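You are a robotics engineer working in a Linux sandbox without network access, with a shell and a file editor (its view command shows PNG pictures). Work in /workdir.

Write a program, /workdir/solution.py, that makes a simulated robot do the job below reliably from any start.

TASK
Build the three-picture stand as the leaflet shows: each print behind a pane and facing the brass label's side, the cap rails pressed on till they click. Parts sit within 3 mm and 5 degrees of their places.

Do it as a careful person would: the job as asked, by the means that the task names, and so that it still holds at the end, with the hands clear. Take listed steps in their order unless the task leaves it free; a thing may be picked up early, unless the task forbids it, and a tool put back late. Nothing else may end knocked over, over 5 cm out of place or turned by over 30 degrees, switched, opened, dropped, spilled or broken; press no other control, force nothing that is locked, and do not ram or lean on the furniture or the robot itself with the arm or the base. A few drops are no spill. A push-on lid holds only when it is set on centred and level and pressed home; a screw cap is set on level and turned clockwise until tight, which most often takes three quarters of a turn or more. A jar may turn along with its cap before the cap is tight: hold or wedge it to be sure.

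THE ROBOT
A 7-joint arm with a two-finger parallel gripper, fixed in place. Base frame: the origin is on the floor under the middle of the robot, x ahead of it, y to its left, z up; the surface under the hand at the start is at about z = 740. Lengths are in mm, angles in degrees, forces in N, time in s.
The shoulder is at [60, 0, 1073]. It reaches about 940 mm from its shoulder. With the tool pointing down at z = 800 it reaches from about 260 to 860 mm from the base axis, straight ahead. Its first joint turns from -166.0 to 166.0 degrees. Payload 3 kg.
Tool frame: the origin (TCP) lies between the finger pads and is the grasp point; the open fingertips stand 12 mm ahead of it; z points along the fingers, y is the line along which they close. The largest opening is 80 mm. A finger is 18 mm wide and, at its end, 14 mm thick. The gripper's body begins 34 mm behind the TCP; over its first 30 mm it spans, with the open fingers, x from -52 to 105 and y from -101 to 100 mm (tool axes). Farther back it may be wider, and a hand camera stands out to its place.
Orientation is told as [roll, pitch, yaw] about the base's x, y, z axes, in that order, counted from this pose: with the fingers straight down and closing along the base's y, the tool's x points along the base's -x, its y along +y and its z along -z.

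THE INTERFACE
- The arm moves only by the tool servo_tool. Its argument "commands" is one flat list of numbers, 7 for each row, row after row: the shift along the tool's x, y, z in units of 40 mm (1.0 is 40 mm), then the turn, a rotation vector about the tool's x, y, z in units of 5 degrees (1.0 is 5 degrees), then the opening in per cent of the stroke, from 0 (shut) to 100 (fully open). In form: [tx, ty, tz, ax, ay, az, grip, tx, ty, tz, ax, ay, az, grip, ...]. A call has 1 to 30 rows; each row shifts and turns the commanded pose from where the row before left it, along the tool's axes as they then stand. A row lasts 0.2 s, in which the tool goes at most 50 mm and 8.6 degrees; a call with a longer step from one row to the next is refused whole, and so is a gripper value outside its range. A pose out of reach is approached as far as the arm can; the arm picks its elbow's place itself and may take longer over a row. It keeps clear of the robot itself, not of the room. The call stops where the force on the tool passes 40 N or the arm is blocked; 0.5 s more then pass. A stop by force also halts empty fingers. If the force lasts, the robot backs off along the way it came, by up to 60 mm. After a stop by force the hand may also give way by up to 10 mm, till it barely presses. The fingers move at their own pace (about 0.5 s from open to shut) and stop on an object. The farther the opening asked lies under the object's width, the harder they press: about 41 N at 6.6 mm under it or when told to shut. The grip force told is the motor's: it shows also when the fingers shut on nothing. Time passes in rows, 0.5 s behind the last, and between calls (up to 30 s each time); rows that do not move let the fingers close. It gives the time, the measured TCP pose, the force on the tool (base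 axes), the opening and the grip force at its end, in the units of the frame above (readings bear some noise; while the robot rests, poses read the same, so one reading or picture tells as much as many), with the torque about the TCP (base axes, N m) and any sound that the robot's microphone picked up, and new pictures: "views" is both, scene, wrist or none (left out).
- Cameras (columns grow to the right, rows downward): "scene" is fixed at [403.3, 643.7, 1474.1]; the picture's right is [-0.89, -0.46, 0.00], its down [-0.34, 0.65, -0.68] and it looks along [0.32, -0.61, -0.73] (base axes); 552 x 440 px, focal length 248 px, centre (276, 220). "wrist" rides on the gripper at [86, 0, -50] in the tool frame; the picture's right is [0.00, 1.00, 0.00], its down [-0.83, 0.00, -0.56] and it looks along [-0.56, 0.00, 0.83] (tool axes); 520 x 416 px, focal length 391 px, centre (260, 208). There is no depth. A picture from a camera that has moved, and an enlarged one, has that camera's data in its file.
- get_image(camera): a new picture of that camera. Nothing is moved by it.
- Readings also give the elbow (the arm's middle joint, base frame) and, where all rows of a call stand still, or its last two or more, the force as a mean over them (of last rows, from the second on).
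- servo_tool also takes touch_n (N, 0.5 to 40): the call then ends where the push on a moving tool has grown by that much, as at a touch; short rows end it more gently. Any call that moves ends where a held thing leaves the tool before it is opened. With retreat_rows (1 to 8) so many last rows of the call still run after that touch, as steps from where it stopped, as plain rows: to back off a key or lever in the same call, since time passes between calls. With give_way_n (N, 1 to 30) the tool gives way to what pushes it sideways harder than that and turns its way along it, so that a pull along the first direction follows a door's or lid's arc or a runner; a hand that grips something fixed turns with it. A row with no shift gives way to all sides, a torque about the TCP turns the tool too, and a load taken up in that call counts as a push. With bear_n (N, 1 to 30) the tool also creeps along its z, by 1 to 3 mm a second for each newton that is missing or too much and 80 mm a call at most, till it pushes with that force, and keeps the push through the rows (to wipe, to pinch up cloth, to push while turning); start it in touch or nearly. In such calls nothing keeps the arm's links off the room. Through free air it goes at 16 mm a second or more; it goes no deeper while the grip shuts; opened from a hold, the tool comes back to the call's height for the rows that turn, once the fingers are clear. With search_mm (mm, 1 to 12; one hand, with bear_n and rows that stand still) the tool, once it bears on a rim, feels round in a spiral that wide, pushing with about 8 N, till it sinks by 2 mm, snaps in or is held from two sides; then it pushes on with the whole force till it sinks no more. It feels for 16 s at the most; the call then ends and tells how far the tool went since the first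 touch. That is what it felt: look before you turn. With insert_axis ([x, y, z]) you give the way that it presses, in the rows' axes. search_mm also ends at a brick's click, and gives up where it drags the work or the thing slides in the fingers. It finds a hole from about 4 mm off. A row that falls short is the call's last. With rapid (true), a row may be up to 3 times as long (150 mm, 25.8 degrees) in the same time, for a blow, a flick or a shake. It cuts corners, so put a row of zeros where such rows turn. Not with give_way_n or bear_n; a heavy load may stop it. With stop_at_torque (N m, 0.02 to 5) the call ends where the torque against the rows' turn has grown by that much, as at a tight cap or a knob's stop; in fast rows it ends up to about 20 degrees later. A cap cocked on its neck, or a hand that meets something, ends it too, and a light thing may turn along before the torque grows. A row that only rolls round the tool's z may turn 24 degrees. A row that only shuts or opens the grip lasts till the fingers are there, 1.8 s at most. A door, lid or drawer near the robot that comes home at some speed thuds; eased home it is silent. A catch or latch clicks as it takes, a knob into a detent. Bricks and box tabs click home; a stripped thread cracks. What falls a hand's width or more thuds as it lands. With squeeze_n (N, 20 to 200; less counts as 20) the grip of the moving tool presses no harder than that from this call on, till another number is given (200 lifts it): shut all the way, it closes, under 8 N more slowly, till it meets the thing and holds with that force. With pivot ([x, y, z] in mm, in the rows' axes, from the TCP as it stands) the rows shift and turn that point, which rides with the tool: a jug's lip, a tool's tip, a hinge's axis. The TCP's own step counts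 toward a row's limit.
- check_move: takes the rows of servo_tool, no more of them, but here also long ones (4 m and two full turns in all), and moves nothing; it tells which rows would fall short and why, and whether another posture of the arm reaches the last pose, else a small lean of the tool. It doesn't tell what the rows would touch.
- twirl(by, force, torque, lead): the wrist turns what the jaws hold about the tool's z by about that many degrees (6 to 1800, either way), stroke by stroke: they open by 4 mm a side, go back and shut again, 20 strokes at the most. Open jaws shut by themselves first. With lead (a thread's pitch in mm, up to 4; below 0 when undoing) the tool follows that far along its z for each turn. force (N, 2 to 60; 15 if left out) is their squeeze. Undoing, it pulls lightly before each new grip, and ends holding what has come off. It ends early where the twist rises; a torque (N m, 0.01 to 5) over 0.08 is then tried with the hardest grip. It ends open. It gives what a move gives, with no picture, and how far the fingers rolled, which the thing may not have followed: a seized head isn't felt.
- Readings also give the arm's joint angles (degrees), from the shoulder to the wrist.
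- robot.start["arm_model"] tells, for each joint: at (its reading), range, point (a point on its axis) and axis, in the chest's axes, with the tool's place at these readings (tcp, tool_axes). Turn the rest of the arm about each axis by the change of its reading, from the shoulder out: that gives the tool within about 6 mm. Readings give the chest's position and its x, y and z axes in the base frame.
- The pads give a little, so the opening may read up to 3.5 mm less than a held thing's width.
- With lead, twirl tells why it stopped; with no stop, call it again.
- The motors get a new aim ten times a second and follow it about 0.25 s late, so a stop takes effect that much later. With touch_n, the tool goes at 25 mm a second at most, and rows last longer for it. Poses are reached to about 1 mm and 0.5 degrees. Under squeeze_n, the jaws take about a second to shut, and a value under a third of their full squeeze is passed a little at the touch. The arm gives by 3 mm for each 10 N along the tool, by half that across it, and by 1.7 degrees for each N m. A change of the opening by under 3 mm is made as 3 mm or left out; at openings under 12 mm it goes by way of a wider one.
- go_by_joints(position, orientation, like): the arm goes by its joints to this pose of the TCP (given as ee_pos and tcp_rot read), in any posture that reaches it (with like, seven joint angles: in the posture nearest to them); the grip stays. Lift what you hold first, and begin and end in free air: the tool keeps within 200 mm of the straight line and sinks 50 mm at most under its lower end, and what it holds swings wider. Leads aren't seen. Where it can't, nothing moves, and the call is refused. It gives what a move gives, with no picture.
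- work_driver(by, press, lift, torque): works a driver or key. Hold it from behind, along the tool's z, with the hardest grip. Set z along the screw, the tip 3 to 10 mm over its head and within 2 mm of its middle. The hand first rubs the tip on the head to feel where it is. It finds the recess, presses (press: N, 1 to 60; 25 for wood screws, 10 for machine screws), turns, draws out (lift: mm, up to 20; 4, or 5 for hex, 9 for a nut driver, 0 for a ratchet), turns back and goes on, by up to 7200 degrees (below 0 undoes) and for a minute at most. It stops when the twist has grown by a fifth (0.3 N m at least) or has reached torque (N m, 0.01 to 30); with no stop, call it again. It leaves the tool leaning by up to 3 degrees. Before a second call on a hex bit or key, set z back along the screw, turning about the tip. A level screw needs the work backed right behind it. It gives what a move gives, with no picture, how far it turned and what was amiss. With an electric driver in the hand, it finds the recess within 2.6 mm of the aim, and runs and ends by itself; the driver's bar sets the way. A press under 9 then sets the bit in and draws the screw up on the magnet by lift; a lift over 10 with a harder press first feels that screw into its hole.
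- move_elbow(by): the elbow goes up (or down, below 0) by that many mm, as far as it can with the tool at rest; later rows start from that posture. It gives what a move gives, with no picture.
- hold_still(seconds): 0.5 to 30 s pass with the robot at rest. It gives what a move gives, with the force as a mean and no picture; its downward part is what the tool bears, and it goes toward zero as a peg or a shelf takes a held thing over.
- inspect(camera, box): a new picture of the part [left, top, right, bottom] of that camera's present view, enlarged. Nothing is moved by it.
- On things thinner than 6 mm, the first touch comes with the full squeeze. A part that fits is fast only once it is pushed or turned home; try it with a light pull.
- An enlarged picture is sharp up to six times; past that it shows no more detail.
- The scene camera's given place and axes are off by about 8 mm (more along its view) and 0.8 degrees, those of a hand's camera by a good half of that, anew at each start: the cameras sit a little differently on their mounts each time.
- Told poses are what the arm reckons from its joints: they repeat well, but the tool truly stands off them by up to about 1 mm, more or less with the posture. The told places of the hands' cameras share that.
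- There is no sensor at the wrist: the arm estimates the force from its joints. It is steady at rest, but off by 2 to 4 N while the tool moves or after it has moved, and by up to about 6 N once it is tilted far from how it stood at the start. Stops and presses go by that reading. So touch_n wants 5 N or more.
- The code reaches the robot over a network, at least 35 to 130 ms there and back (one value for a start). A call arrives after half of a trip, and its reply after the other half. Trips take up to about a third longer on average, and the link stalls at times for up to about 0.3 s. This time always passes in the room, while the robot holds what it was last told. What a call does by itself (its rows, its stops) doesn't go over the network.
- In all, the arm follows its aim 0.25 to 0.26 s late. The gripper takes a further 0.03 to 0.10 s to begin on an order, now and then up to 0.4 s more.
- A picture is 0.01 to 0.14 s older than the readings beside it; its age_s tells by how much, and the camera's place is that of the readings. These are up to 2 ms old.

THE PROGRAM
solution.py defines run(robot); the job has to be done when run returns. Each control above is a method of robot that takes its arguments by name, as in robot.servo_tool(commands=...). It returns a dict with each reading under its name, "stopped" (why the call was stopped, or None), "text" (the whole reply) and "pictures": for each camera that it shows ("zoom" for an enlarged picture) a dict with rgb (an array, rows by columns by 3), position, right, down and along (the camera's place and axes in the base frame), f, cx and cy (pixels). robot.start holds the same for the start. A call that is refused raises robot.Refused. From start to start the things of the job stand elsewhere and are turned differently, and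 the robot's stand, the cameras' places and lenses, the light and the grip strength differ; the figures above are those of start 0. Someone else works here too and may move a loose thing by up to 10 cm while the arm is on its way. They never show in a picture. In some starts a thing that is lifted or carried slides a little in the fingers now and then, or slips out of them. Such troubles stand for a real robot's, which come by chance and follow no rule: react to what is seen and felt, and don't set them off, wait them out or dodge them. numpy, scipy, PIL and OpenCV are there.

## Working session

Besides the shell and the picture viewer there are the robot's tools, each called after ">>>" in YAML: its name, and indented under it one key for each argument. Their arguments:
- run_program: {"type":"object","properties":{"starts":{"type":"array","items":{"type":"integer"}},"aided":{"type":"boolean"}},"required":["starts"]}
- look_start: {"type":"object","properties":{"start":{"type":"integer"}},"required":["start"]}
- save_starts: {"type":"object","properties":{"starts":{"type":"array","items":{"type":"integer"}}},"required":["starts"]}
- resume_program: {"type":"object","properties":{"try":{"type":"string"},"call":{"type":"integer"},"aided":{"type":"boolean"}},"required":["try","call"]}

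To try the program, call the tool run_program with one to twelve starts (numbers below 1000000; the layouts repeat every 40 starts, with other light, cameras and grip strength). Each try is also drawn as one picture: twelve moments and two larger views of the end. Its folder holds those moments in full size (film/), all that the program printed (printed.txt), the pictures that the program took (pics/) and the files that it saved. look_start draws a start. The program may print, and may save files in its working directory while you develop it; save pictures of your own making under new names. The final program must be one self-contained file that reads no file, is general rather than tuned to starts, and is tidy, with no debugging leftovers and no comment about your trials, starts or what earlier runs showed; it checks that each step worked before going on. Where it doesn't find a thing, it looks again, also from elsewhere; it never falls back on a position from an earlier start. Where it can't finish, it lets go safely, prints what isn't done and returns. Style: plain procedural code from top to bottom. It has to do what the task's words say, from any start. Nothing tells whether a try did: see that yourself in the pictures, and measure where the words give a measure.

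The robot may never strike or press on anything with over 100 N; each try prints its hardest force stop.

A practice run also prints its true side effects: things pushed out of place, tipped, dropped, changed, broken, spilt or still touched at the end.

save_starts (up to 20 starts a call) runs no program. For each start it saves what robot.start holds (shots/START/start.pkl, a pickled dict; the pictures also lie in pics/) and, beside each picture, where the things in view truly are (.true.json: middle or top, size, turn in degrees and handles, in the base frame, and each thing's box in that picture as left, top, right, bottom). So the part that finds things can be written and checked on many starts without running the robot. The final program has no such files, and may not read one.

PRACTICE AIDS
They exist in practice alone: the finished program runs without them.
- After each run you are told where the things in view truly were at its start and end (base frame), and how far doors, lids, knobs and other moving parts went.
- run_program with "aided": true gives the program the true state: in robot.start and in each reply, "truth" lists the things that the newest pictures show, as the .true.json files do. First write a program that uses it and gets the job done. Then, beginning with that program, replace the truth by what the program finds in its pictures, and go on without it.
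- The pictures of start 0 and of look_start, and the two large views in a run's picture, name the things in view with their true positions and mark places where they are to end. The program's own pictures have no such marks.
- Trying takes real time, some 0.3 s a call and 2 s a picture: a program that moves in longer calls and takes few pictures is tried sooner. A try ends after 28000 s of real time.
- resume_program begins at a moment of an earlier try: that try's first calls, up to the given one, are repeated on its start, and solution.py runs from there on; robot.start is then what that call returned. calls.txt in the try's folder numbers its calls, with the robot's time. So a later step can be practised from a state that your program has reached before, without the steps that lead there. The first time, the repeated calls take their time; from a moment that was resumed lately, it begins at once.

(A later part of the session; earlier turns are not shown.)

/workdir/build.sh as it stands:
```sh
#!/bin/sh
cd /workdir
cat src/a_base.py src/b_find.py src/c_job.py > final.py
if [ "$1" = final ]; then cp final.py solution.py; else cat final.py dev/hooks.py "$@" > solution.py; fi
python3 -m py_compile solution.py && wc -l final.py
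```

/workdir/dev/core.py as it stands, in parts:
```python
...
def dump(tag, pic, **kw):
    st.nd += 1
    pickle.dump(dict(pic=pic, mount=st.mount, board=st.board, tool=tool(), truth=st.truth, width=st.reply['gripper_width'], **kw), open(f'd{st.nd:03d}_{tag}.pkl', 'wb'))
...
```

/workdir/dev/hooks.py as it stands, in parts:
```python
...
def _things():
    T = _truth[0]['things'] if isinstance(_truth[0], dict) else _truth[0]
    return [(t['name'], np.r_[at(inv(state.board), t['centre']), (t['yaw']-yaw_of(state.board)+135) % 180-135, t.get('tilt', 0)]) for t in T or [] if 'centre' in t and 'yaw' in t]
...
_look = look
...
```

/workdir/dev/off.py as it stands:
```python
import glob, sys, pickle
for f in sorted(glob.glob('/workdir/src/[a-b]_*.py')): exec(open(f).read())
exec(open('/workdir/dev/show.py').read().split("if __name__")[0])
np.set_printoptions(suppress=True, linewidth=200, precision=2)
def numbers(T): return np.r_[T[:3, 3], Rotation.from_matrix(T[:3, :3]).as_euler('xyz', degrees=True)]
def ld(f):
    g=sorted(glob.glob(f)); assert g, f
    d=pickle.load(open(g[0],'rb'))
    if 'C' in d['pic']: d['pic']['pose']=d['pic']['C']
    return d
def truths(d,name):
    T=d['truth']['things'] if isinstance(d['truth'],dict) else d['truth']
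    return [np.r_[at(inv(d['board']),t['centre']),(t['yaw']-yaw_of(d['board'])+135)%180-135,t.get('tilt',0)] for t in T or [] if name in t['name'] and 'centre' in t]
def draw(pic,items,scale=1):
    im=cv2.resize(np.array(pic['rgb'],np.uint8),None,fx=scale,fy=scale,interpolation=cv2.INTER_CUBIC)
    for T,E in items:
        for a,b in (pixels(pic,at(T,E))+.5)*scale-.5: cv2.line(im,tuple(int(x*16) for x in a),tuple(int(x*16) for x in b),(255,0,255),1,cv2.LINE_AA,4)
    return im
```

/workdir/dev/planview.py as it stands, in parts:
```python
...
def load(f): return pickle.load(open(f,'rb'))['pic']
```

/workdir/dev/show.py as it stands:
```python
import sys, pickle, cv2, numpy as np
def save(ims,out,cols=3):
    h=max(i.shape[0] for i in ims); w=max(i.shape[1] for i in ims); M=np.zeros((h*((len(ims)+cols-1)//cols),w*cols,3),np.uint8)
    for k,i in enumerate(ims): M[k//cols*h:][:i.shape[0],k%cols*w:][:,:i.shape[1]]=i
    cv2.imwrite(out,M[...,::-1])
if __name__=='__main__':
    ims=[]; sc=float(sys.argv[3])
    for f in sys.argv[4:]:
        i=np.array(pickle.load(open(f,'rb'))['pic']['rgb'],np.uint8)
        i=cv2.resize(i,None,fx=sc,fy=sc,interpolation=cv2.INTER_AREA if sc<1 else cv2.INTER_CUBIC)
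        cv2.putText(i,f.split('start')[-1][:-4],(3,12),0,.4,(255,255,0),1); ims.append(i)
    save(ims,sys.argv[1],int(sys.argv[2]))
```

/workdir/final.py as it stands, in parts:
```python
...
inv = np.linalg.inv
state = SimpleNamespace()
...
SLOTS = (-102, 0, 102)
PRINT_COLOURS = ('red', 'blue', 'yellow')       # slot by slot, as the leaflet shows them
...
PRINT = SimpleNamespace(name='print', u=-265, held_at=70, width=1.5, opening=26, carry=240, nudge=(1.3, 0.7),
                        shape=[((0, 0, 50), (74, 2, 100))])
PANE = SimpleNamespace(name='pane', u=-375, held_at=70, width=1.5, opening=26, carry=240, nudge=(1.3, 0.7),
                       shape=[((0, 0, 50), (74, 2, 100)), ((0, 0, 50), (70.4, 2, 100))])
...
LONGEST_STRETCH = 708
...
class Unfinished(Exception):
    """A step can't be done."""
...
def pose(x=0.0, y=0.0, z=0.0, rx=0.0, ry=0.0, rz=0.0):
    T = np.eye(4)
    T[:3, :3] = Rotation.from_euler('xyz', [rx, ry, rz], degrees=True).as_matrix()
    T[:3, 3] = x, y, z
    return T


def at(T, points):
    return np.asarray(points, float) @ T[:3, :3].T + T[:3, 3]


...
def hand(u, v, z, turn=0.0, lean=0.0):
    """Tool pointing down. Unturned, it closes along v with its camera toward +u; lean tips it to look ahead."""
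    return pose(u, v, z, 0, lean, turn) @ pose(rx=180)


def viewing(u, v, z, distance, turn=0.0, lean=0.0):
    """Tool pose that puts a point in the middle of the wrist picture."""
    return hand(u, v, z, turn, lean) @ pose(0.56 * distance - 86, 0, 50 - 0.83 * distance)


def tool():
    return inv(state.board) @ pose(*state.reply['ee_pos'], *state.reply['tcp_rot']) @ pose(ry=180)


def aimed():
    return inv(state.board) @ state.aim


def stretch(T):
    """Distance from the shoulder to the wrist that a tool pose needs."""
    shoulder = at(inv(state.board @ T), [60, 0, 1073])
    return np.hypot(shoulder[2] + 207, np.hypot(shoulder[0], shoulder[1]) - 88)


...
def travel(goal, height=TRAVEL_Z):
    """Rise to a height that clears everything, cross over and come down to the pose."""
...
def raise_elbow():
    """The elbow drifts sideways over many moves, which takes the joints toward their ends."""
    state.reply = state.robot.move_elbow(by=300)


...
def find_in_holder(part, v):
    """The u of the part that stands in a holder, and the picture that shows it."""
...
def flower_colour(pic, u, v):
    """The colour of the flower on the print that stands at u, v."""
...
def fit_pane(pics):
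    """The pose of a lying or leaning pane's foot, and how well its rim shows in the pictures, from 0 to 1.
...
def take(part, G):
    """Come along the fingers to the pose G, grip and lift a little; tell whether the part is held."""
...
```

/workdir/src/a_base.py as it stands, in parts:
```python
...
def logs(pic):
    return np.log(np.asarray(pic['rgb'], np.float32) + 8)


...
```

```bash
cd /workdir && ./build.sh final && cp final.py good_v6.py && rm -rf src_v6 && cp -r src src_v6 && cat > dev/pdata.py <<'EOF'

def carry_and_drop(G, rng):
    here = aimed(); up = pose(z=240 - here[2, 3]) @ here; goal = pose(z=240 - G[2, 3]) @ G
    rows = []
    for A, B in ((here, up), (up, goal)):
        shift = at(inv(A), B[:3, 3]); n = int(np.ceil(np.linalg.norm(shift) / 40)); rows += [np.r_[shift / 40 / n, 0, 0, 0]] * n
    k = int(rng.integers(4, len(rows)))
    state.reply = state.robot.servo_tool(commands=[float(x) for i, r in enumerate(rows[:k + 3]) for x in (*r, 0 if i < k else 12)], views='none')
    state.aim = state.board @ tool(); state.grip = 12
    return k, len(rows)
_k = [0]
def slide_in_sheet(sheet, v, slot=None):
    if sheet is PANE: raise Unfinished('enough')
    rng = np.random.default_rng(int(state.board[0, 3] * 100) + v + 1000)
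    try: u, pic = find_in_holder(sheet, v)
    except Missing: return
    colour = flower_colour(pic, u, v)
    if colour is None or stretch(hand(u, v, 130)) > LONGEST_STRETCH - 3 or not take(PRINT, hand(u, v, 70)): return
    k = carry_and_drop(hand(SLOTS[PRINT_COLOURS.index(colour)], 2.2, 103), rng)
    state.grip = 100; raise_elbow(); sets = []
    def pics(*view):
        out = []
        for turn in (-90, -140, -40):
            travel(viewing(*view, turn)); out.append(_look())
        return out
    sets.append(pics(-200, -80, 15, 350))
    P = [t for n, t in _things() if colour in n and 'print' in n]
    if P:
        sets.append(pics(*P[0][:3], 250)); P = [t for n, t in _things() if colour in n and 'print' in n]
    print(colour, k, P)
    _k[0] += 1; pickle.dump(dict(sets=sets, truth=P, colour=colour, board=state.board), open(f'p{_k[0]}.pkl', 'wb'))
DUMP = False
EOF
./build.sh dev/pdata.py
```

```text
981 final.py
981 final.py
```

>>> run_program:
  starts: [200,202,203,204,206,209,222,225]
  aided: true

```text
start 200: the program ran to its end; ended at 249 s after 174 calls; force stops 0; side effects: none; picture: runs/108_start200/film.png
truly, at the start (base frame, mm): grooved gilt frame middle [737.0, -180.0, 808.0], turned -90.0 degrees; red flower print middle [628.0, 350.0, 799.0], turned -90.0 degrees; acrylic pane middle [738.0, 460.0, 799.0], turned -90.0 degrees; grooved gilt frame middle [627.0, -180.0, 808.0], turned -90.0 degrees; blue flower print middle [518.0, 350.0, 799.0], turned -90.0 degrees; acrylic pane middle [628.0, 460.0, 799.0], turned -90.0 degrees; grooved gilt frame middle [517.0, -180.0, 808.0], turned -90.0 degrees; yellow flower print middle [738.0, 350.0, 799.0], turned -90.0 degrees; acrylic pane middle [518.0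, 460.0, 799.0], turned -90.0 degrees; brass pillar middle [707.0, -290.0, 810.0], turned -90.0 degrees; brass pillar middle [607.0, -290.0, 810.0], turned -90.0 degrees; cap rail middle [528.0, 216.0, 756.0], turned 107.0 degrees; cap rail middle [539.0, 64.0, 756.0], turned 57.0 degrees; cap rail middle [532.0, -58.0, 756.0], turned -38.0 degrees
truly, at the end (base frame, mm): grooved gilt frame middle [682.0, 187.0, 824.0], turned -90.0 degrees; red flower print middle [579.0, 336.0, 764.0], turned -85.0 degrees; acrylic pane middle [738.0, 460.0, 799.0], turned -90.0 degrees; grooved gilt frame middle [682.0, 85.0, 824.0], turned -90.0 degrees; blue flower print middle [584.0, 299.0, 761.0], turned -75.0 degrees; acrylic pane middle [628.0, 460.0, 799.0], turned -90.0 degrees; grooved gilt frame middle [682.0, -17.0, 824.0], turned -90.0 degrees; yellow flower print middle [738.0, 208.0, 770.0], turned 0.0 degrees; acrylic pane middle [518.0, 460.0, 799.0], turned -90.0 degrees; cap rail middle [528.0, 216.0, 756.0], turned 107.0 degrees; cap rail middle [539.0, 64.0, 756.0], turned 57.0 degrees; cap rail middle [532.0, -58.0, 756.0], turned -38.0 degrees; mantel job board middle [627.0, 85.0, 754.0], turned -90.0 degrees; walnut plinth middle [682.0, 85.0, 764.0], turned -90.0 degrees
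blue (5, 12) [array([-214.3,  -99.5,   18.8,   17. ,   69. ])]
red (4, 9) [array([-250.3, -102.4,   14.8,    5. ,  104. ])]
yellow (5, 14) [array([-122.2,   56.5,   20.8,  -90. ,   90. ])]
Stopped: enough. Not done: panes, cap rails, pillars.
J [-57 -15 -10  66 -53  25 -92] [ 32  60  65 157   7  73  92]
t137 frame ['heard: thud']
t222 frame ['heard: thud']

start 202: the program ran to its end; ended at 261 s after 178 calls; force stops 0; side effects: none; picture: runs/108_start202/film.png
truly, at the start (base frame, mm): grooved gilt frame middle [613.0, 288.0, 808.0], turned -45.0 degrees; red flower print middle [161.0, 586.0, 799.0], turned -45.0 degrees; acrylic pane middle [161.0, 741.0, 799.0], turned -45.0 degrees; grooved gilt frame middle [535.0, 210.0, 808.0], turned -45.0 degrees; blue flower print middle [84.0, 508.0, 799.0], turned -45.0 degrees; acrylic pane middle [84.0, 664.0, 799.0], turned -45.0 degrees; grooved gilt frame middle [457.0, 132.0, 808.0], turned -45.0 degrees; yellow flower print middle [239.0, 664.0, 799.0], turned -45.0 degrees; acrylic pane middle [6.0, 586.0, 799.0], turned -45.0 degrees; brass pillar middle [670.0, 189.0, 810.0], turned -45.0 degrees; brass pillar middle [599.0, 118.0, 810.0], turned -45.0 degrees; cap rail middle [176.0, 428.0, 756.0], turned -161.0 degrees; cap rail middle [284.0, 334.0, 756.0], turned -48.0 degrees; cap rail middle [386.0, 225.0, 756.0], turned 102.0 degrees; walnut plinth middle [387.0, 436.0, 764.0], turned -45.0 degrees; mantel job board middle [348.0, 397.0, 754.0], turned -45.0 degrees
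truly, at the end (base frame, mm): grooved gilt frame middle [315.0, 509.0, 824.0], turned -45.0 degrees; red flower print middle [187.0, 648.0, 750.0], turned 41.0 degrees; acrylic pane middle [161.0, 741.0, 799.0], turned -45.0 degrees; grooved gilt frame middle [387.0, 437.0, 824.0], turned -45.0 degrees; blue flower print middle [344.0, 456.0, 830.0], turned -45.0 degrees; acrylic pane middle [84.0, 664.0, 799.0], turned -45.0 degrees; grooved gilt frame middle [459.0, 364.0, 824.0], turned -45.0 degrees; yellow flower print middle [358.0, 487.0, 829.0], turned -45.0 degrees; acrylic pane middle [6.0, 586.0, 799.0], turned -45.0 degrees; cap rail middle [176.0, 428.0, 756.0], turned -161.0 degrees; cap rail middle [284.0, 334.0, 756.0], turned -48.0 degrees; cap rail middle [386.0, 225.0, 756.0], turned 102.0 degrees; mantel job board middle [348.0, 397.0, 754.0], turned -45.0 degrees; walnut plinth middle [387.0, 436.0, 764.0], turned -45.0 degrees; leaflet middle [576.0, 582.0, 873.0], turned -42.0 degrees
blue (10, 12) [array([-44.4, -16.4,  81.1,   0.1,   8. ])]
red (5, 9) [array([-291.2,    8. ,    1.1,  -93.9,   90. ])]
yellow (7, 14) [array([-56.5,  15.4,  80.1,   0.1,   7. ])]
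Stopped: enough. Not done: panes, cap rails, pillars.
J [   4  -28   -4   93  -45   19 -110] [ 67  46  67 169  15  61  97]
t53 frame lower 10.01
t58 frame lower 13.91
t144 frame ['heard: thud']
t190 frame ['heard: thud']
t234 frame ['heard: thud']

start 203: the program ran to its end; ended at 253 s after 180 calls; force stops 0; side effects: none; picture: runs/108_start203/film.png
truly, at the start (base frame, mm): grooved gilt frame middle [578.0, 323.0, 808.0], turned -45.0 degrees; red flower print middle [126.0, 621.0, 799.0], turned -45.0 degrees; acrylic pane middle [126.0, 777.0, 799.0], turned -45.0 degrees; grooved gilt frame middle [500.0, 245.0, 808.0], turned -45.0 degrees; blue flower print middle [48.0, 543.0, 799.0], turned -45.0 degrees; acrylic pane middle [48.0, 699.0, 799.0], turned -45.0 degrees; grooved gilt frame middle [422.0, 168.0, 808.0], turned -45.0 degrees; yellow flower print middle [204.0, 699.0, 799.0], turned -45.0 degrees; acrylic pane middle [-29.0, 621.0, 799.0], turned -45.0 degrees; brass pillar middle [634.0, 224.0, 810.0], turned -45.0 degrees; brass pillar middle [564.0, 153.0, 810.0], turned -45.0 degrees; cap rail middle [161.0, 457.0, 756.0], turned -41.0 degrees; cap rail middle [258.0, 359.0, 756.0], turned 133.0 degrees; cap rail middle [337.0, 281.0, 756.0], turned -43.0 degrees; walnut plinth middle [351.0, 472.0, 764.0], turned -45.0 degrees; mantel job board middle [313.0, 433.0, 754.0], turned -45.0 degrees
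truly, at the end (base frame, mm): grooved gilt frame middle [279.0, 544.0, 824.0], turned -45.0 degrees; red flower print middle [172.0, 662.0, 750.0], turned 44.0 degrees; acrylic pane middle [126.0, 777.0, 799.0], turned -45.0 degrees; grooved gilt frame middle [351.0, 472.0, 824.0], turned -45.0 degrees; blue flower print middle [320.0, 484.0, 829.0], turned -45.0 degrees; acrylic pane middle [48.0, 699.0, 799.0], turned -45.0 degrees; grooved gilt frame middle [423.0, 399.0, 824.0], turned -45.0 degrees; yellow flower print middle [202.0, 696.0, 799.0], turned -45.0 degrees; acrylic pane middle [-29.0, 621.0, 799.0], turned -45.0 degrees; brass pillar middle [634.0, 224.0, 810.0], turned -45.0 degrees; brass pillar middle [564.0, 153.0, 810.0], turned -45.0 degrees; cap rail middle [161.0, 458.0, 756.0], turned -41.0 degrees; cap rail middle [258.0, 359.0, 756.0], turned 133.0 degrees; cap rail middle [337.0, 281.0, 756.0], turned -43.0 degrees; mantel job board middle [313.0, 433.0, 754.0], turned -45.0 degrees; walnut plinth middle [351.0, 472.0, 764.0], turned -45.0 degrees
blue (11, 12) [array([-31.2, -13.5,  79.5,  -0. ,   4. ])]
red (6, 9) [array([-261.7,    7.8,    0.5,  -91. ,   90. ])]
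yellow (4, 14) [array([-264.5,   53. ,   49.5,   -0. ,    2. ])]
Stopped: enough. Not done: panes, cap rails, pillars.
J [  16  -34  -10   85  -42   19 -110] [ 69  53  59 173  14  61 107]
t136 frame ['heard: thud']
t179 frame ['heard: thud']
t225 frame ['heard: thud']

start 204: the program ran to its end; ended at 252 s after 171 calls; force stops 0; side effects: none; picture: runs/108_start204/film.png
truly, at the start (base frame, mm): grooved gilt frame middle [719.0, 252.0, 808.0], turned -45.0 degrees; red flower print middle [268.0, 550.0, 799.0], turned -45.0 degrees; acrylic pane middle [268.0, 706.0, 799.0], turned -45.0 degrees; grooved gilt frame middle [641.0, 175.0, 808.0], turned -45.0 degrees; blue flower print middle [190.0, 473.0, 799.0], turned -45.0 degrees; acrylic pane middle [190.0, 628.0, 799.0], turned -45.0 degrees; grooved gilt frame middle [564.0, 97.0, 808.0], turned -45.0 degrees; yellow flower print middle [345.0, 628.0, 799.0], turned -45.0 degrees; acrylic pane middle [112.0, 550.0, 799.0], turned -45.0 degrees; brass pillar middle [776.0, 153.0, 810.0], turned -45.0 degrees; brass pillar middle [705.0, 83.0, 810.0], turned -45.0 degrees; cap rail middle [302.0, 387.0, 756.0], turned -41.0 degrees; cap rail middle [397.0, 272.0, 756.0], turned -117.0 degrees; cap rail middle [479.0, 210.0, 756.0], turned -43.0 degrees
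truly, at the end (base frame, mm): grooved gilt frame middle [421.0, 473.0, 824.0], turned -45.0 degrees; red flower print middle [289.0, 616.0, 750.0], turned 33.0 degrees; acrylic pane middle [268.0, 706.0, 799.0], turned -45.0 degrees; grooved gilt frame middle [493.0, 401.0, 824.0], turned -45.0 degrees; blue flower print middle [467.0, 404.0, 829.0], turned -26.0 degrees; acrylic pane middle [190.0, 628.0, 799.0], turned -45.0 degrees; grooved gilt frame middle [565.0, 329.0, 824.0], turned -45.0 degrees; yellow flower print middle [446.0, 525.0, 770.0], turned 45.0 degrees; acrylic pane middle [112.0, 550.0, 799.0], turned -45.0 degrees; brass pillar middle [776.0, 153.0, 810.0], turned -45.0 degrees; cap rail middle [302.0, 387.0, 756.0], turned -41.0 degrees; cap rail middle [397.0, 272.0, 756.0], turned -118.0 degrees; cap rail middle [479.0, 210.0, 756.0], turned -43.0 degrees; mantel job board middle [454.0, 362.0, 754.0], turned -45.0 degrees; walnut plinth middle [493.0, 401.0, 764.0], turned -45.0 degrees
blue (11, 12) [array([-19.5, -15.7,  80. ,  17.1,  11. ])]
red (5, 9) [array([-296. ,    7.3,    1. , -101.9,   90. ])]
yellow (5, 14) [array([-120.7,   54.2,   21. ,  -89.9,   90. ])]
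Stopped: enough. Not done: panes, cap rails, pillars.
J [  -5  -16   -8   92  -44   23 -114] [ 58  46  46 156  12  66  87]
t138 frame ['heard: thud']
t180 frame ['heard: thud']
t224 frame ['heard: thud']

start 206: the program ran to its end; ended at 256 s after 170 calls; force stops 0; side effects: none; picture: runs/108_start206/film.png
truly, at the start (base frame, mm): grooved gilt frame middle [380.0, 637.0, 808.0], turned 0.0 degrees; red flower print middle [-150.0, 528.0, 799.0], turned 0.0 degrees; acrylic pane middle [-260.0, 638.0, 799.0], turned 0.0 degrees; grooved gilt frame middle [380.0, 527.0, 808.0], turned 0.0 degrees; blue flower print middle [-150.0, 418.0, 799.0], turned 0.0 degrees; acrylic pane middle [-260.0, 528.0, 799.0], turned 0.0 degrees; grooved gilt frame middle [380.0, 417.0, 808.0], turned 0.0 degrees; yellow flower print middle [-150.0, 638.0, 799.0], turned 0.0 degrees; acrylic pane middle [-260.0, 418.0, 799.0], turned 0.0 degrees; brass pillar middle [490.0, 607.0, 810.0], turned 0.0 degrees; brass pillar middle [490.0, 507.0, 810.0], turned 0.0 degrees; cap rail middle [-10.0, 437.0, 756.0], turned 4.0 degrees; cap rail middle [104.0, 450.0, 756.0], turned -178.0 degrees; cap rail middle [240.0, 437.0, 756.0], turned 2.0 degrees
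truly, at the end (base frame, mm): grooved gilt frame middle [13.0, 582.0, 824.0], turned 0.0 degrees; red flower print middle [-144.0, 475.0, 770.0], turned 0.0 degrees; acrylic pane middle [-260.0, 638.0, 799.0], turned 0.0 degrees; grooved gilt frame middle [115.0, 582.0, 824.0], turned 0.0 degrees; blue flower print middle [101.0, 513.0, 768.0], turned 0.0 degrees; acrylic pane middle [-260.0, 528.0, 799.0], turned 0.0 degrees; grooved gilt frame middle [217.0, 582.0, 824.0], turned 0.0 degrees; yellow flower print middle [44.0, 601.0, 828.0], turned 0.0 degrees; acrylic pane middle [-260.0, 418.0, 799.0], turned 0.0 degrees; brass pillar middle [490.0, 607.0, 810.0], turned 0.0 degrees; brass pillar middle [490.0, 507.0, 810.0], turned 0.0 degrees; cap rail middle [-10.0, 437.0, 756.0], turned 4.0 degrees; cap rail middle [104.0, 450.0, 756.0], turned -178.0 degrees; cap rail middle [240.0, 437.0, 756.0], turned 2.0 degrees; mantel job board middle [115.0, 527.0, 754.0], turned 0.0 degrees; walnut plinth middle [115.0, 582.0, 764.0], turned 0.0 degrees
blue (11, 12) [array([-14. , -69.2,  18.8,  -0. , 112. ])]
red (4, 9) [array([-259. , -107.1,   20.8,   -0. ,   90. ])]
yellow (9, 14) [array([-70.9,  18.8,  78.8,  -0. ,  11. ])]
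Stopped: enough. Not done: panes, cap rails, pillars.
J [   6  -19  -36   91  -76   27 -122] [134  60 113 156  14  79  79]
t142 frame ['heard: thud']
t187 frame ['heard: thud']
t229 frame ['heard: thud']

start 209: the program ran to its end; ended at 205 s after 145 calls; force stops 0; side effects: none; picture: runs/108_start209/film.png
truly, at the start (base frame, mm): grooved gilt frame middle [648.0, 394.0, 808.0], turned -45.0 degrees; red flower print middle [197.0, 692.0, 799.0], turned -45.0 degrees; acrylic pane middle [197.0, 847.0, 799.0], turned -45.0 degrees; grooved gilt frame middle [571.0, 316.0, 808.0], turned -45.0 degrees; blue flower print middle [119.0, 614.0, 799.0], turned -45.0 degrees; acrylic pane middle [119.0, 770.0, 799.0], turned -45.0 degrees; grooved gilt frame middle [493.0, 238.0, 808.0], turned -45.0 degrees; yellow flower print middle [275.0, 770.0, 799.0], turned -45.0 degrees; acrylic pane middle [41.0, 692.0, 799.0], turned -45.0 degrees; brass pillar middle [705.0, 295.0, 810.0], turned -45.0 degrees; brass pillar middle [634.0, 224.0, 810.0], turned -45.0 degrees; cap rail middle [231.0, 528.0, 756.0], turned -41.0 degrees; cap rail middle [320.0, 440.0, 756.0], turned -48.0 degrees; cap rail middle [408.0, 351.0, 756.0], turned -43.0 degrees; mantel job board middle [383.0, 503.0, 754.0], turned -45.0 degrees; walnut plinth middle [422.0, 542.0, 764.0], turned -45.0 degrees
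truly, at the end (base frame, mm): grooved gilt frame middle [350.0, 615.0, 824.0], turned -45.0 degrees; red flower print middle [252.0, 590.0, 766.0], turned -45.0 degrees; acrylic pane middle [197.0, 847.0, 799.0], turned -45.0 degrees; grooved gilt frame middle [422.0, 543.0, 824.0], turned -45.0 degrees; blue flower print middle [262.0, 602.0, 768.0], turned -45.0 degrees; acrylic pane middle [119.0, 770.0, 799.0], turned -45.0 degrees; grooved gilt frame middle [494.0, 471.0, 824.0], turned -45.0 degrees; yellow flower print middle [275.0, 770.0, 799.0], turned -45.0 degrees; acrylic pane middle [41.0, 692.0, 799.0], turned -45.0 degrees; brass pillar middle [705.0, 295.0, 810.0], turned -45.0 degrees; brass pillar middle [634.0, 224.0, 810.0], turned -45.0 degrees; cap rail middle [231.0, 528.0, 756.0], turned -41.0 degrees; cap rail middle [320.0, 440.0, 756.0], turned -48.0 degrees; cap rail middle [408.0, 351.0, 756.0], turned -43.0 degrees; mantel job board middle [383.0, 503.0, 754.0], turned -45.0 degrees; walnut plinth middle [422.0, 542.0, 764.0], turned -45.0 degrees
blue (7, 12) [array([-151.9,  -54.9,   22.4,   -0. ,   63. ])]
red (7, 9) [array([-154. ,  -86.7,   16.4,   -0. ,   71. ])]
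Stopped: enough. Not done: panes, cap rails, pillars.
J [  25  -15   -4   87  -33   25 -107] [ 69  51  36 158   5  69  96]
t132 frame ['heard: thud']
t173 frame ['heard: thud']

start 222: the program ran to its end; ended at 266 s after 178 calls; force stops 0; side effects: none; picture: runs/108_start222/film.png
truly, at the start (base frame, mm): grooved gilt frame middle [613.0, 358.0, 808.0], turned -45.0 degrees; red flower print middle [161.0, 656.0, 799.0], turned -45.0 degrees; acrylic pane middle [161.0, 812.0, 799.0], turned -45.0 degrees; grooved gilt frame middle [535.0, 281.0, 808.0], turned -45.0 degrees; blue flower print middle [84.0, 579.0, 799.0], turned -45.0 degrees; acrylic pane middle [84.0, 734.0, 799.0], turned -45.0 degrees; grooved gilt frame middle [458.0, 203.0, 808.0], turned -45.0 degrees; yellow flower print middle [239.0, 734.0, 799.0], turned -45.0 degrees; acrylic pane middle [6.0, 656.0, 799.0], turned -45.0 degrees; brass pillar middle [670.0, 260.0, 810.0], turned -45.0 degrees; brass pillar middle [599.0, 189.0, 810.0], turned -45.0 degrees; cap rail middle [183.0, 510.0, 756.0], turned -58.0 degrees; cap rail middle [284.0, 404.0, 756.0], turned -48.0 degrees; cap rail middle [372.0, 331.0, 756.0], turned -52.0 degrees; mantel job board middle [348.0, 468.0, 754.0], turned -45.0 degrees; walnut plinth middle [387.0, 507.0, 764.0], turned -45.0 degrees
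truly, at the end (base frame, mm): grooved gilt frame middle [314.0, 579.0, 824.0], turned -45.0 degrees; red flower print middle [195.0, 712.0, 760.0], turned 35.0 degrees; acrylic pane middle [161.0, 812.0, 799.0], turned -45.0 degrees; grooved gilt frame middle [387.0, 507.0, 824.0], turned -45.0 degrees; blue flower print middle [263.0, 537.0, 769.0], turned -45.0 degrees; acrylic pane middle [84.0, 734.0, 799.0], turned -45.0 degrees; grooved gilt frame middle [458.0, 435.0, 824.0], turned -45.0 degrees; yellow flower print middle [307.0, 621.0, 827.0], turned -45.0 degrees; acrylic pane middle [6.0, 656.0, 799.0], turned -45.0 degrees; brass pillar middle [670.0, 260.0, 810.0], turned -45.0 degrees; brass pillar middle [599.0, 189.0, 810.0], turned -45.0 degrees; cap rail middle [183.0, 510.0, 756.0], turned -58.0 degrees; cap rail middle [284.0, 404.0, 756.0], turned -48.0 degrees; cap rail middle [372.0, 331.0, 756.0], turned -52.0 degrees; mantel job board middle [348.0, 468.0, 754.0], turned -45.0 degrees; walnut plinth middle [387.0, 507.0, 764.0], turned -45.0 degrees
blue (8, 12) [array([-108.6,  -66.3,   20.1,   -0.1,   67. ])]
red (5, 9) [array([-280.3,    9.5,   11.1, -100.1,   90. ])]
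yellow (7, 14) [array([-136.8,   24.2,   78.1,   -0.1,   16. ])]
Stopped: enough. Not done: panes, cap rails, pillars.
J [  26  -24  -12   69  -33   21 -109] [ 73  58  41 165   8  65 100]
t147 frame ['heard: thud']
t191 frame ['heard: thud']
t236 frame ['heard: thud']

start 225: the program ran to its end; ended at 260 s after 171 calls; force stops 0; side effects: none; picture: runs/108_start225/film.png
truly, at the start (base frame, mm): grooved gilt frame middle [613.0, 288.0, 808.0], turned -45.0 degrees; red flower print middle [161.0, 586.0, 799.0], turned -45.0 degrees; acrylic pane middle [161.0, 741.0, 799.0], turned -45.0 degrees; grooved gilt frame middle [535.0, 210.0, 808.0], turned -45.0 degrees; blue flower print middle [84.0, 508.0, 799.0], turned -45.0 degrees; acrylic pane middle [84.0, 664.0, 799.0], turned -45.0 degrees; grooved gilt frame middle [457.0, 132.0, 808.0], turned -45.0 degrees; yellow flower print middle [239.0, 664.0, 799.0], turned -45.0 degrees; acrylic pane middle [6.0, 586.0, 799.0], turned -45.0 degrees; brass pillar middle [670.0, 189.0, 810.0], turned -45.0 degrees; brass pillar middle [599.0, 118.0, 810.0], turned -45.0 degrees; cap rail middle [196.0, 422.0, 756.0], turned -41.0 degrees; cap rail middle [284.0, 334.0, 756.0], turned -48.0 degrees; cap rail middle [383.0, 252.0, 756.0], turned -16.0 degrees; mantel job board middle [348.0, 397.0, 754.0], turned -45.0 degrees; walnut plinth middle [387.0, 436.0, 764.0], turned -45.0 degrees
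truly, at the end (base frame, mm): grooved gilt frame middle [314.0, 509.0, 824.0], turned -45.0 degrees; red flower print middle [454.0, 514.0, 750.0], turned -120.0 degrees; acrylic pane middle [161.0, 741.0, 799.0], turned -45.0 degrees; grooved gilt frame middle [386.0, 437.0, 824.0], turned -45.0 degrees; blue flower print middle [125.0, 548.0, 770.0], turned -45.0 degrees; acrylic pane middle [84.0, 664.0, 799.0], turned -45.0 degrees; grooved gilt frame middle [459.0, 364.0, 824.0], turned -45.0 degrees; yellow flower print middle [324.0, 527.0, 828.0], turned -46.0 degrees; acrylic pane middle [6.0, 586.0, 799.0], turned -45.0 degrees; brass pillar middle [670.0, 189.0, 810.0], turned -45.0 degrees; brass pillar middle [599.0, 118.0, 810.0], turned -45.0 degrees; cap rail middle [196.0, 422.0, 756.0], turned -41.0 degrees; cap rail middle [284.0, 334.0, 756.0], turned -48.0 degrees; cap rail middle [383.0, 252.0, 756.0], turned -16.0 degrees; mantel job board middle [348.0, 397.0, 754.0], turned -45.0 degrees; walnut plinth middle [387.0, 436.0, 764.0], turned -45.0 degrees
blue (4, 12) [array([-263.7, -105.6,   21.4,   -0. ,   90. ])]
red (8, 9) [array([ -6.9, 102.9,   1.4, -75. ,  90. ])]
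yellow (8, 14) [array([-108.1,   20.2,   79.4,   -1. ,   13. ])]
Stopped: enough. Not done: panes, cap rails, pillars.
J [  11  -31  -31   93  -30   19 -123] [ 77  47  70 168  22  61  98]
t144 frame ['heard: thud']
t231 frame ['heard: thud']
```

```bash
cd /workdir && cp good_v6.py solution.py; ls runs/108_*/p?.pkl | wc -l
```

```text
23
```

```bash
cd /workdir && cat > /tmp/t3.py <<'EOF'
exec(open('/workdir/dev/off.py').read())
fs=sorted(glob.glob('runs/108_*/p?.pkl'))
ims=[]
for f in fs:
    d=pickle.load(open(f,'rb')); pic=d['sets'][-1][0]
    im=cv2.resize(np.array(pic['rgb'],np.uint8),(260,208),interpolation=cv2.INTER_AREA)
    cv2.putText(im,f[14:20]+' %d'%d['truth'][0][4],(3,14),0,.45,(255,255,0),1)
    ims.append(im)
while len(ims)%5: ims.append(0*ims[0])
cv2.imwrite('/tmp/p.png',np.vstack([np.hstack(ims[i:i+5]) for i in range(0,len(ims),5)])[...,::-1])
EOF
python3 /tmp/t3.py
```

```text
(no output)
```

View /tmp/p.png

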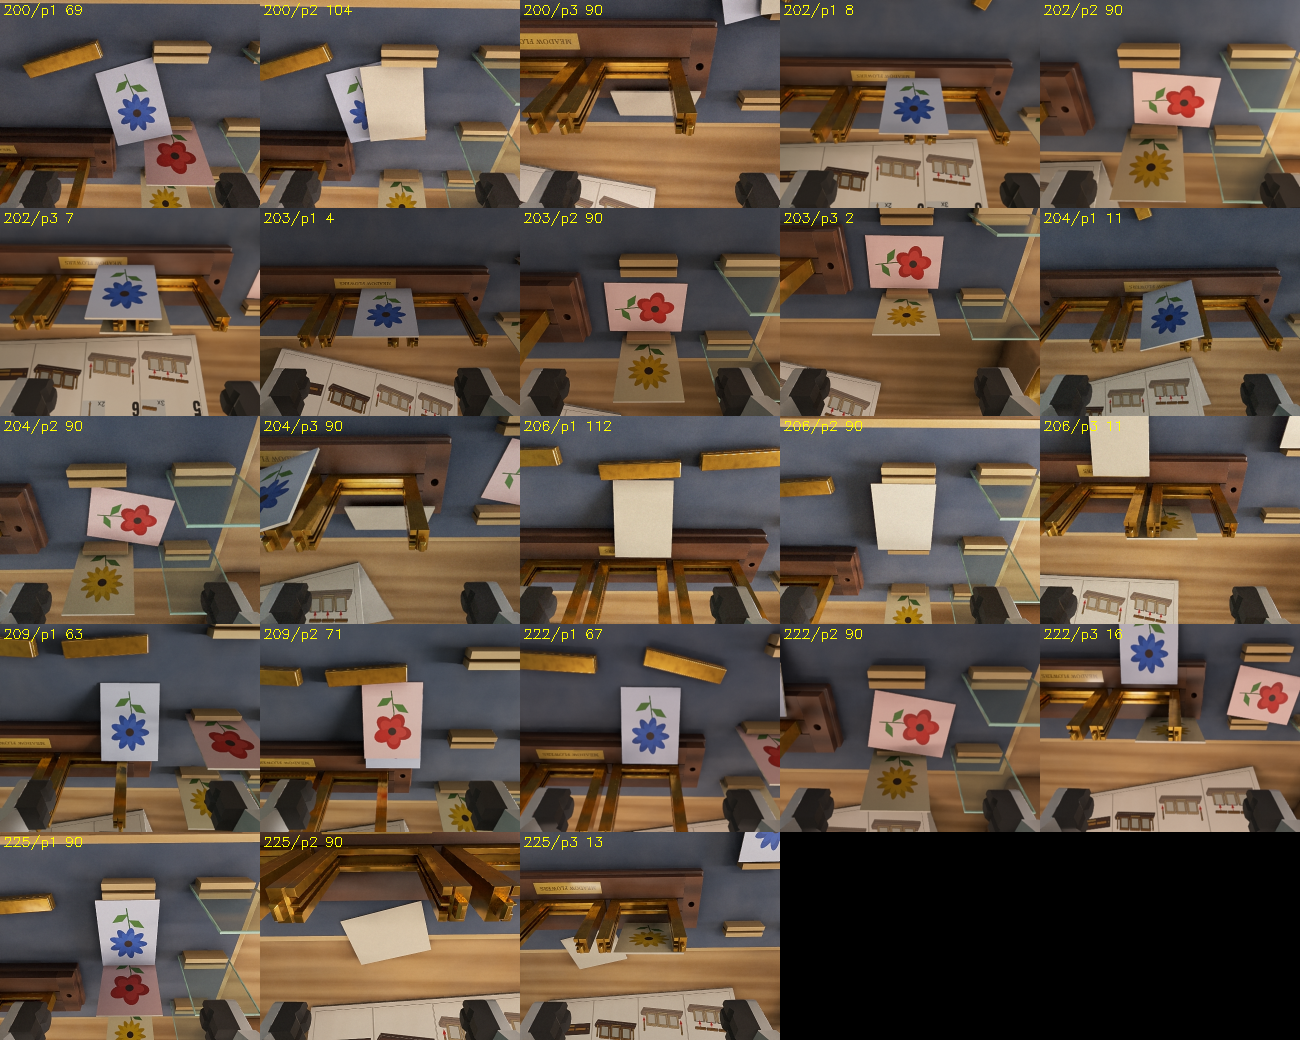

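```bash
cd /workdir && cat > /tmp/t4.py <<'EOF'
exec(open('/workdir/dev/off.py').read())
import time
def paper_lines(pic):
    blue = logs(pic)[..., 2]
    paper = ndimage.maximum_filter(ndimage.gaussian_filter(blue, 0.7), 5) - np.percentile(blue, 60)
    steps = ndimage.gaussian_gradient_magnitude(blue, 0.8)
    return np.float32(np.clip(steps / 0.15 - 0.2, 0, 1) * np.clip(paper / 0.2 - 1, 0, 1))
mint_lines = paper_lines
fs=sorted(glob.glob('runs/108_*/p?.pkl'))
def job(f):
    d=pickle.load(open(f,'rb')); out=[]
    for pics in d['sets']:
        T,s=fit_pane(pics); out.append((T,s))
    return out
from multiprocessing import Pool
t=time.time()
with Pool(4) as P: res=P.map(job,fs)
print(time.time()-t)
ims=[]
for f,out in zip(fs,res):
    d=pickle.load(open(f,'rb')); tr=d['truth'][0]
    print(f[14:20],tr.round(0),*[f"| {s:.2f} err {(at(T,[0,0,50])-tr[:3]).round(1)} tilt {np.degrees(np.arccos(T[2,2])):.0f}" for T,s in out])
    pic=d['sets'][1][0]; T=out[1][0]
    E=np.array([[[-37,0,0],[-37,0,100]],[[37,0,0],[37,0,100]],[[-37,0,100],[37,0,100]]],float)
    im=draw(dict(pic,rgb=np.dstack([paper_lines(pic)*255]*3)),[(T,E)])
    im=cv2.resize(im,(260,208),interpolation=cv2.INTER_AREA); cv2.putText(im,f[14:20],(3,14),0,.45,(255,255,0),1); ims.append(im)
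while len(ims)%5: ims.append(0*ims[0])
cv2.imwrite('/tmp/p.png',np.vstack([np.hstack(ims[i:i+5]) for i in range(0,len(ims),5)])[...,::-1])
EOF
nproc; python3 /tmp/t4.py
```

```text
2
44.36045050621033
200/p1 [-214.  -99.   19.   17.   69.] | 0.70 err [-1.4  0.2  1.9] tilt 69 | 0.68 err [-1.6 -0.5  2.3] tilt 69
200/p2 [-250. -102.   15.    5.  104.] | 0.66 err [-0.   0.5  2. ] tilt 78 | 0.58 err [ 0.4 -0.7  2.5] tilt 77
200/p3 [-122.   56.   21.  -90.   90.] | 0.64 err [-128.1 -158.7   -4.3] tilt 78 | 0.47 err [12.8 -8.5  7.1] tilt 125
202/p1 [-44. -16.  81.   0.   8.] | 0.55 err [-78.  138.8 -38.7] tilt 125 | 0.54 err [  2.6 176.5 -57.3] tilt 48
202/p2 [-291.    8.    1.  -94.   90.] | 0.82 err [ 1.5 -1.5  1.6] tilt 90 | 0.77 err [ 1.1 -1.7  1.5] tilt 91
202/p3 [-56.  15.  80.   0.   7.] | 0.84 err [-233.1   -8.3  -78.4] tilt 89 | 0.49 err [ 28.5 125.4 -32.8] tilt 96
203/p1 [-31. -13.  80.  -0.   4.] | 0.37 err [-352.1   -5.4  -70.1] tilt 80 | 0.74 err [ 73.3 167.9 -55.3] tilt 131
203/p2 [-262.    8.    1.  -91.   90.] | 0.85 err [ 1.7 -1.   1.6] tilt 91 | 0.81 err [ 1.2 -1.   1.6] tilt 91
203/p3 [-264.   53.   50.   -0.    2.] | 0.84 err [  4.1 -46.5 -47. ] tilt 91 | 0.81 err [  4.1 -46.  -46.2] tilt 92
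204/p1 [-19. -16.  80.  17.  11.] | 0.25 err [-350.2    6.8  -57.7] tilt 93 | 0.31 err [ 11.9 172.9 -38.9] tilt 90
204/p2 [-296.    7.    1. -102.   90.] | 0.79 err [-1.  -1.1  1.7] tilt 91 | 0.79 err [ 0.4 -1.4  1.5] tilt 91
204/p3 [-121.   54.   21.  -90.   90.] | 0.79 err [-176.5  -47.9  -18.5] tilt 91 | 0.47 err [12.7 -8.2  8. ] tilt 126
206/p1 [-14. -69.  19.  -0. 112.] | 0.64 err [-1.7  0.6  1.8] tilt 69 | 0.68 err [-0.2 -0.5  2.5] tilt 69
206/p2 [-259. -107.   21.   -0.   90.] | 0.70 err [0.3 1.  2.3] tilt 91 | 0.64 err [0.2 0.6 1.6] tilt 90
206/p3 [-71.  19.  79.  -0.  11.] | 0.69 err [-188.1 -124.4  -56.3] tilt 91 | 0.66 err [ 54.8 -87.4 -57.1] tilt 68
209/p1 [-152.  -55.   22.   -0.   63.] | 0.74 err [-0.6  0.7  2.8] tilt 65 | 0.70 err [ 0.8 -0.4  3.2] tilt 64
209/p2 [-154.  -87.   16.   -0.   71.] | 0.64 err [-0.1 14.1  8.6] tilt 72 | 0.65 err [ 0.  13.7  7.7] tilt 72
222/p1 [-109.  -66.   20.   -0.   67.] | 0.78 err [-0.2  1.6  1.5] tilt 70 | 0.71 err [ 0.7 -0.3  2.6] tilt 68
222/p2 [-280.    9.   11. -100.   90.] | 0.83 err [-1.3 -2.   2.4] tilt 92 | 0.78 err [-1.5 -1.7  2.8] tilt 92
222/p3 [-137.   24.   78.   -0.   16.] | 0.80 err [ 27.6 -89.6 -56.2] tilt 69 | 0.67 err [ 27.5 -89.6 -55.5] tilt 68
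225/p1 [-264. -106.   21.   -0.   90.] | 0.68 err [ 0.5 -1.4  0.8] tilt 90 | 0.60 err [-0.8 -1.6  1.4] tilt 90
225/p2 [ -7. 103.   1. -75.  90.] | 0.71 err [-256. -208.   21.] tilt 91 | 0.80 err [ 0.1 -1.   0.6] tilt 90
225/p3 [-108.   20.   79.   -1.   13.] | 0.71 err [-154.7 -125.3  -56.9] tilt 91 | 0.69 err [101.3  81.3 -76.3] tilt 92
```

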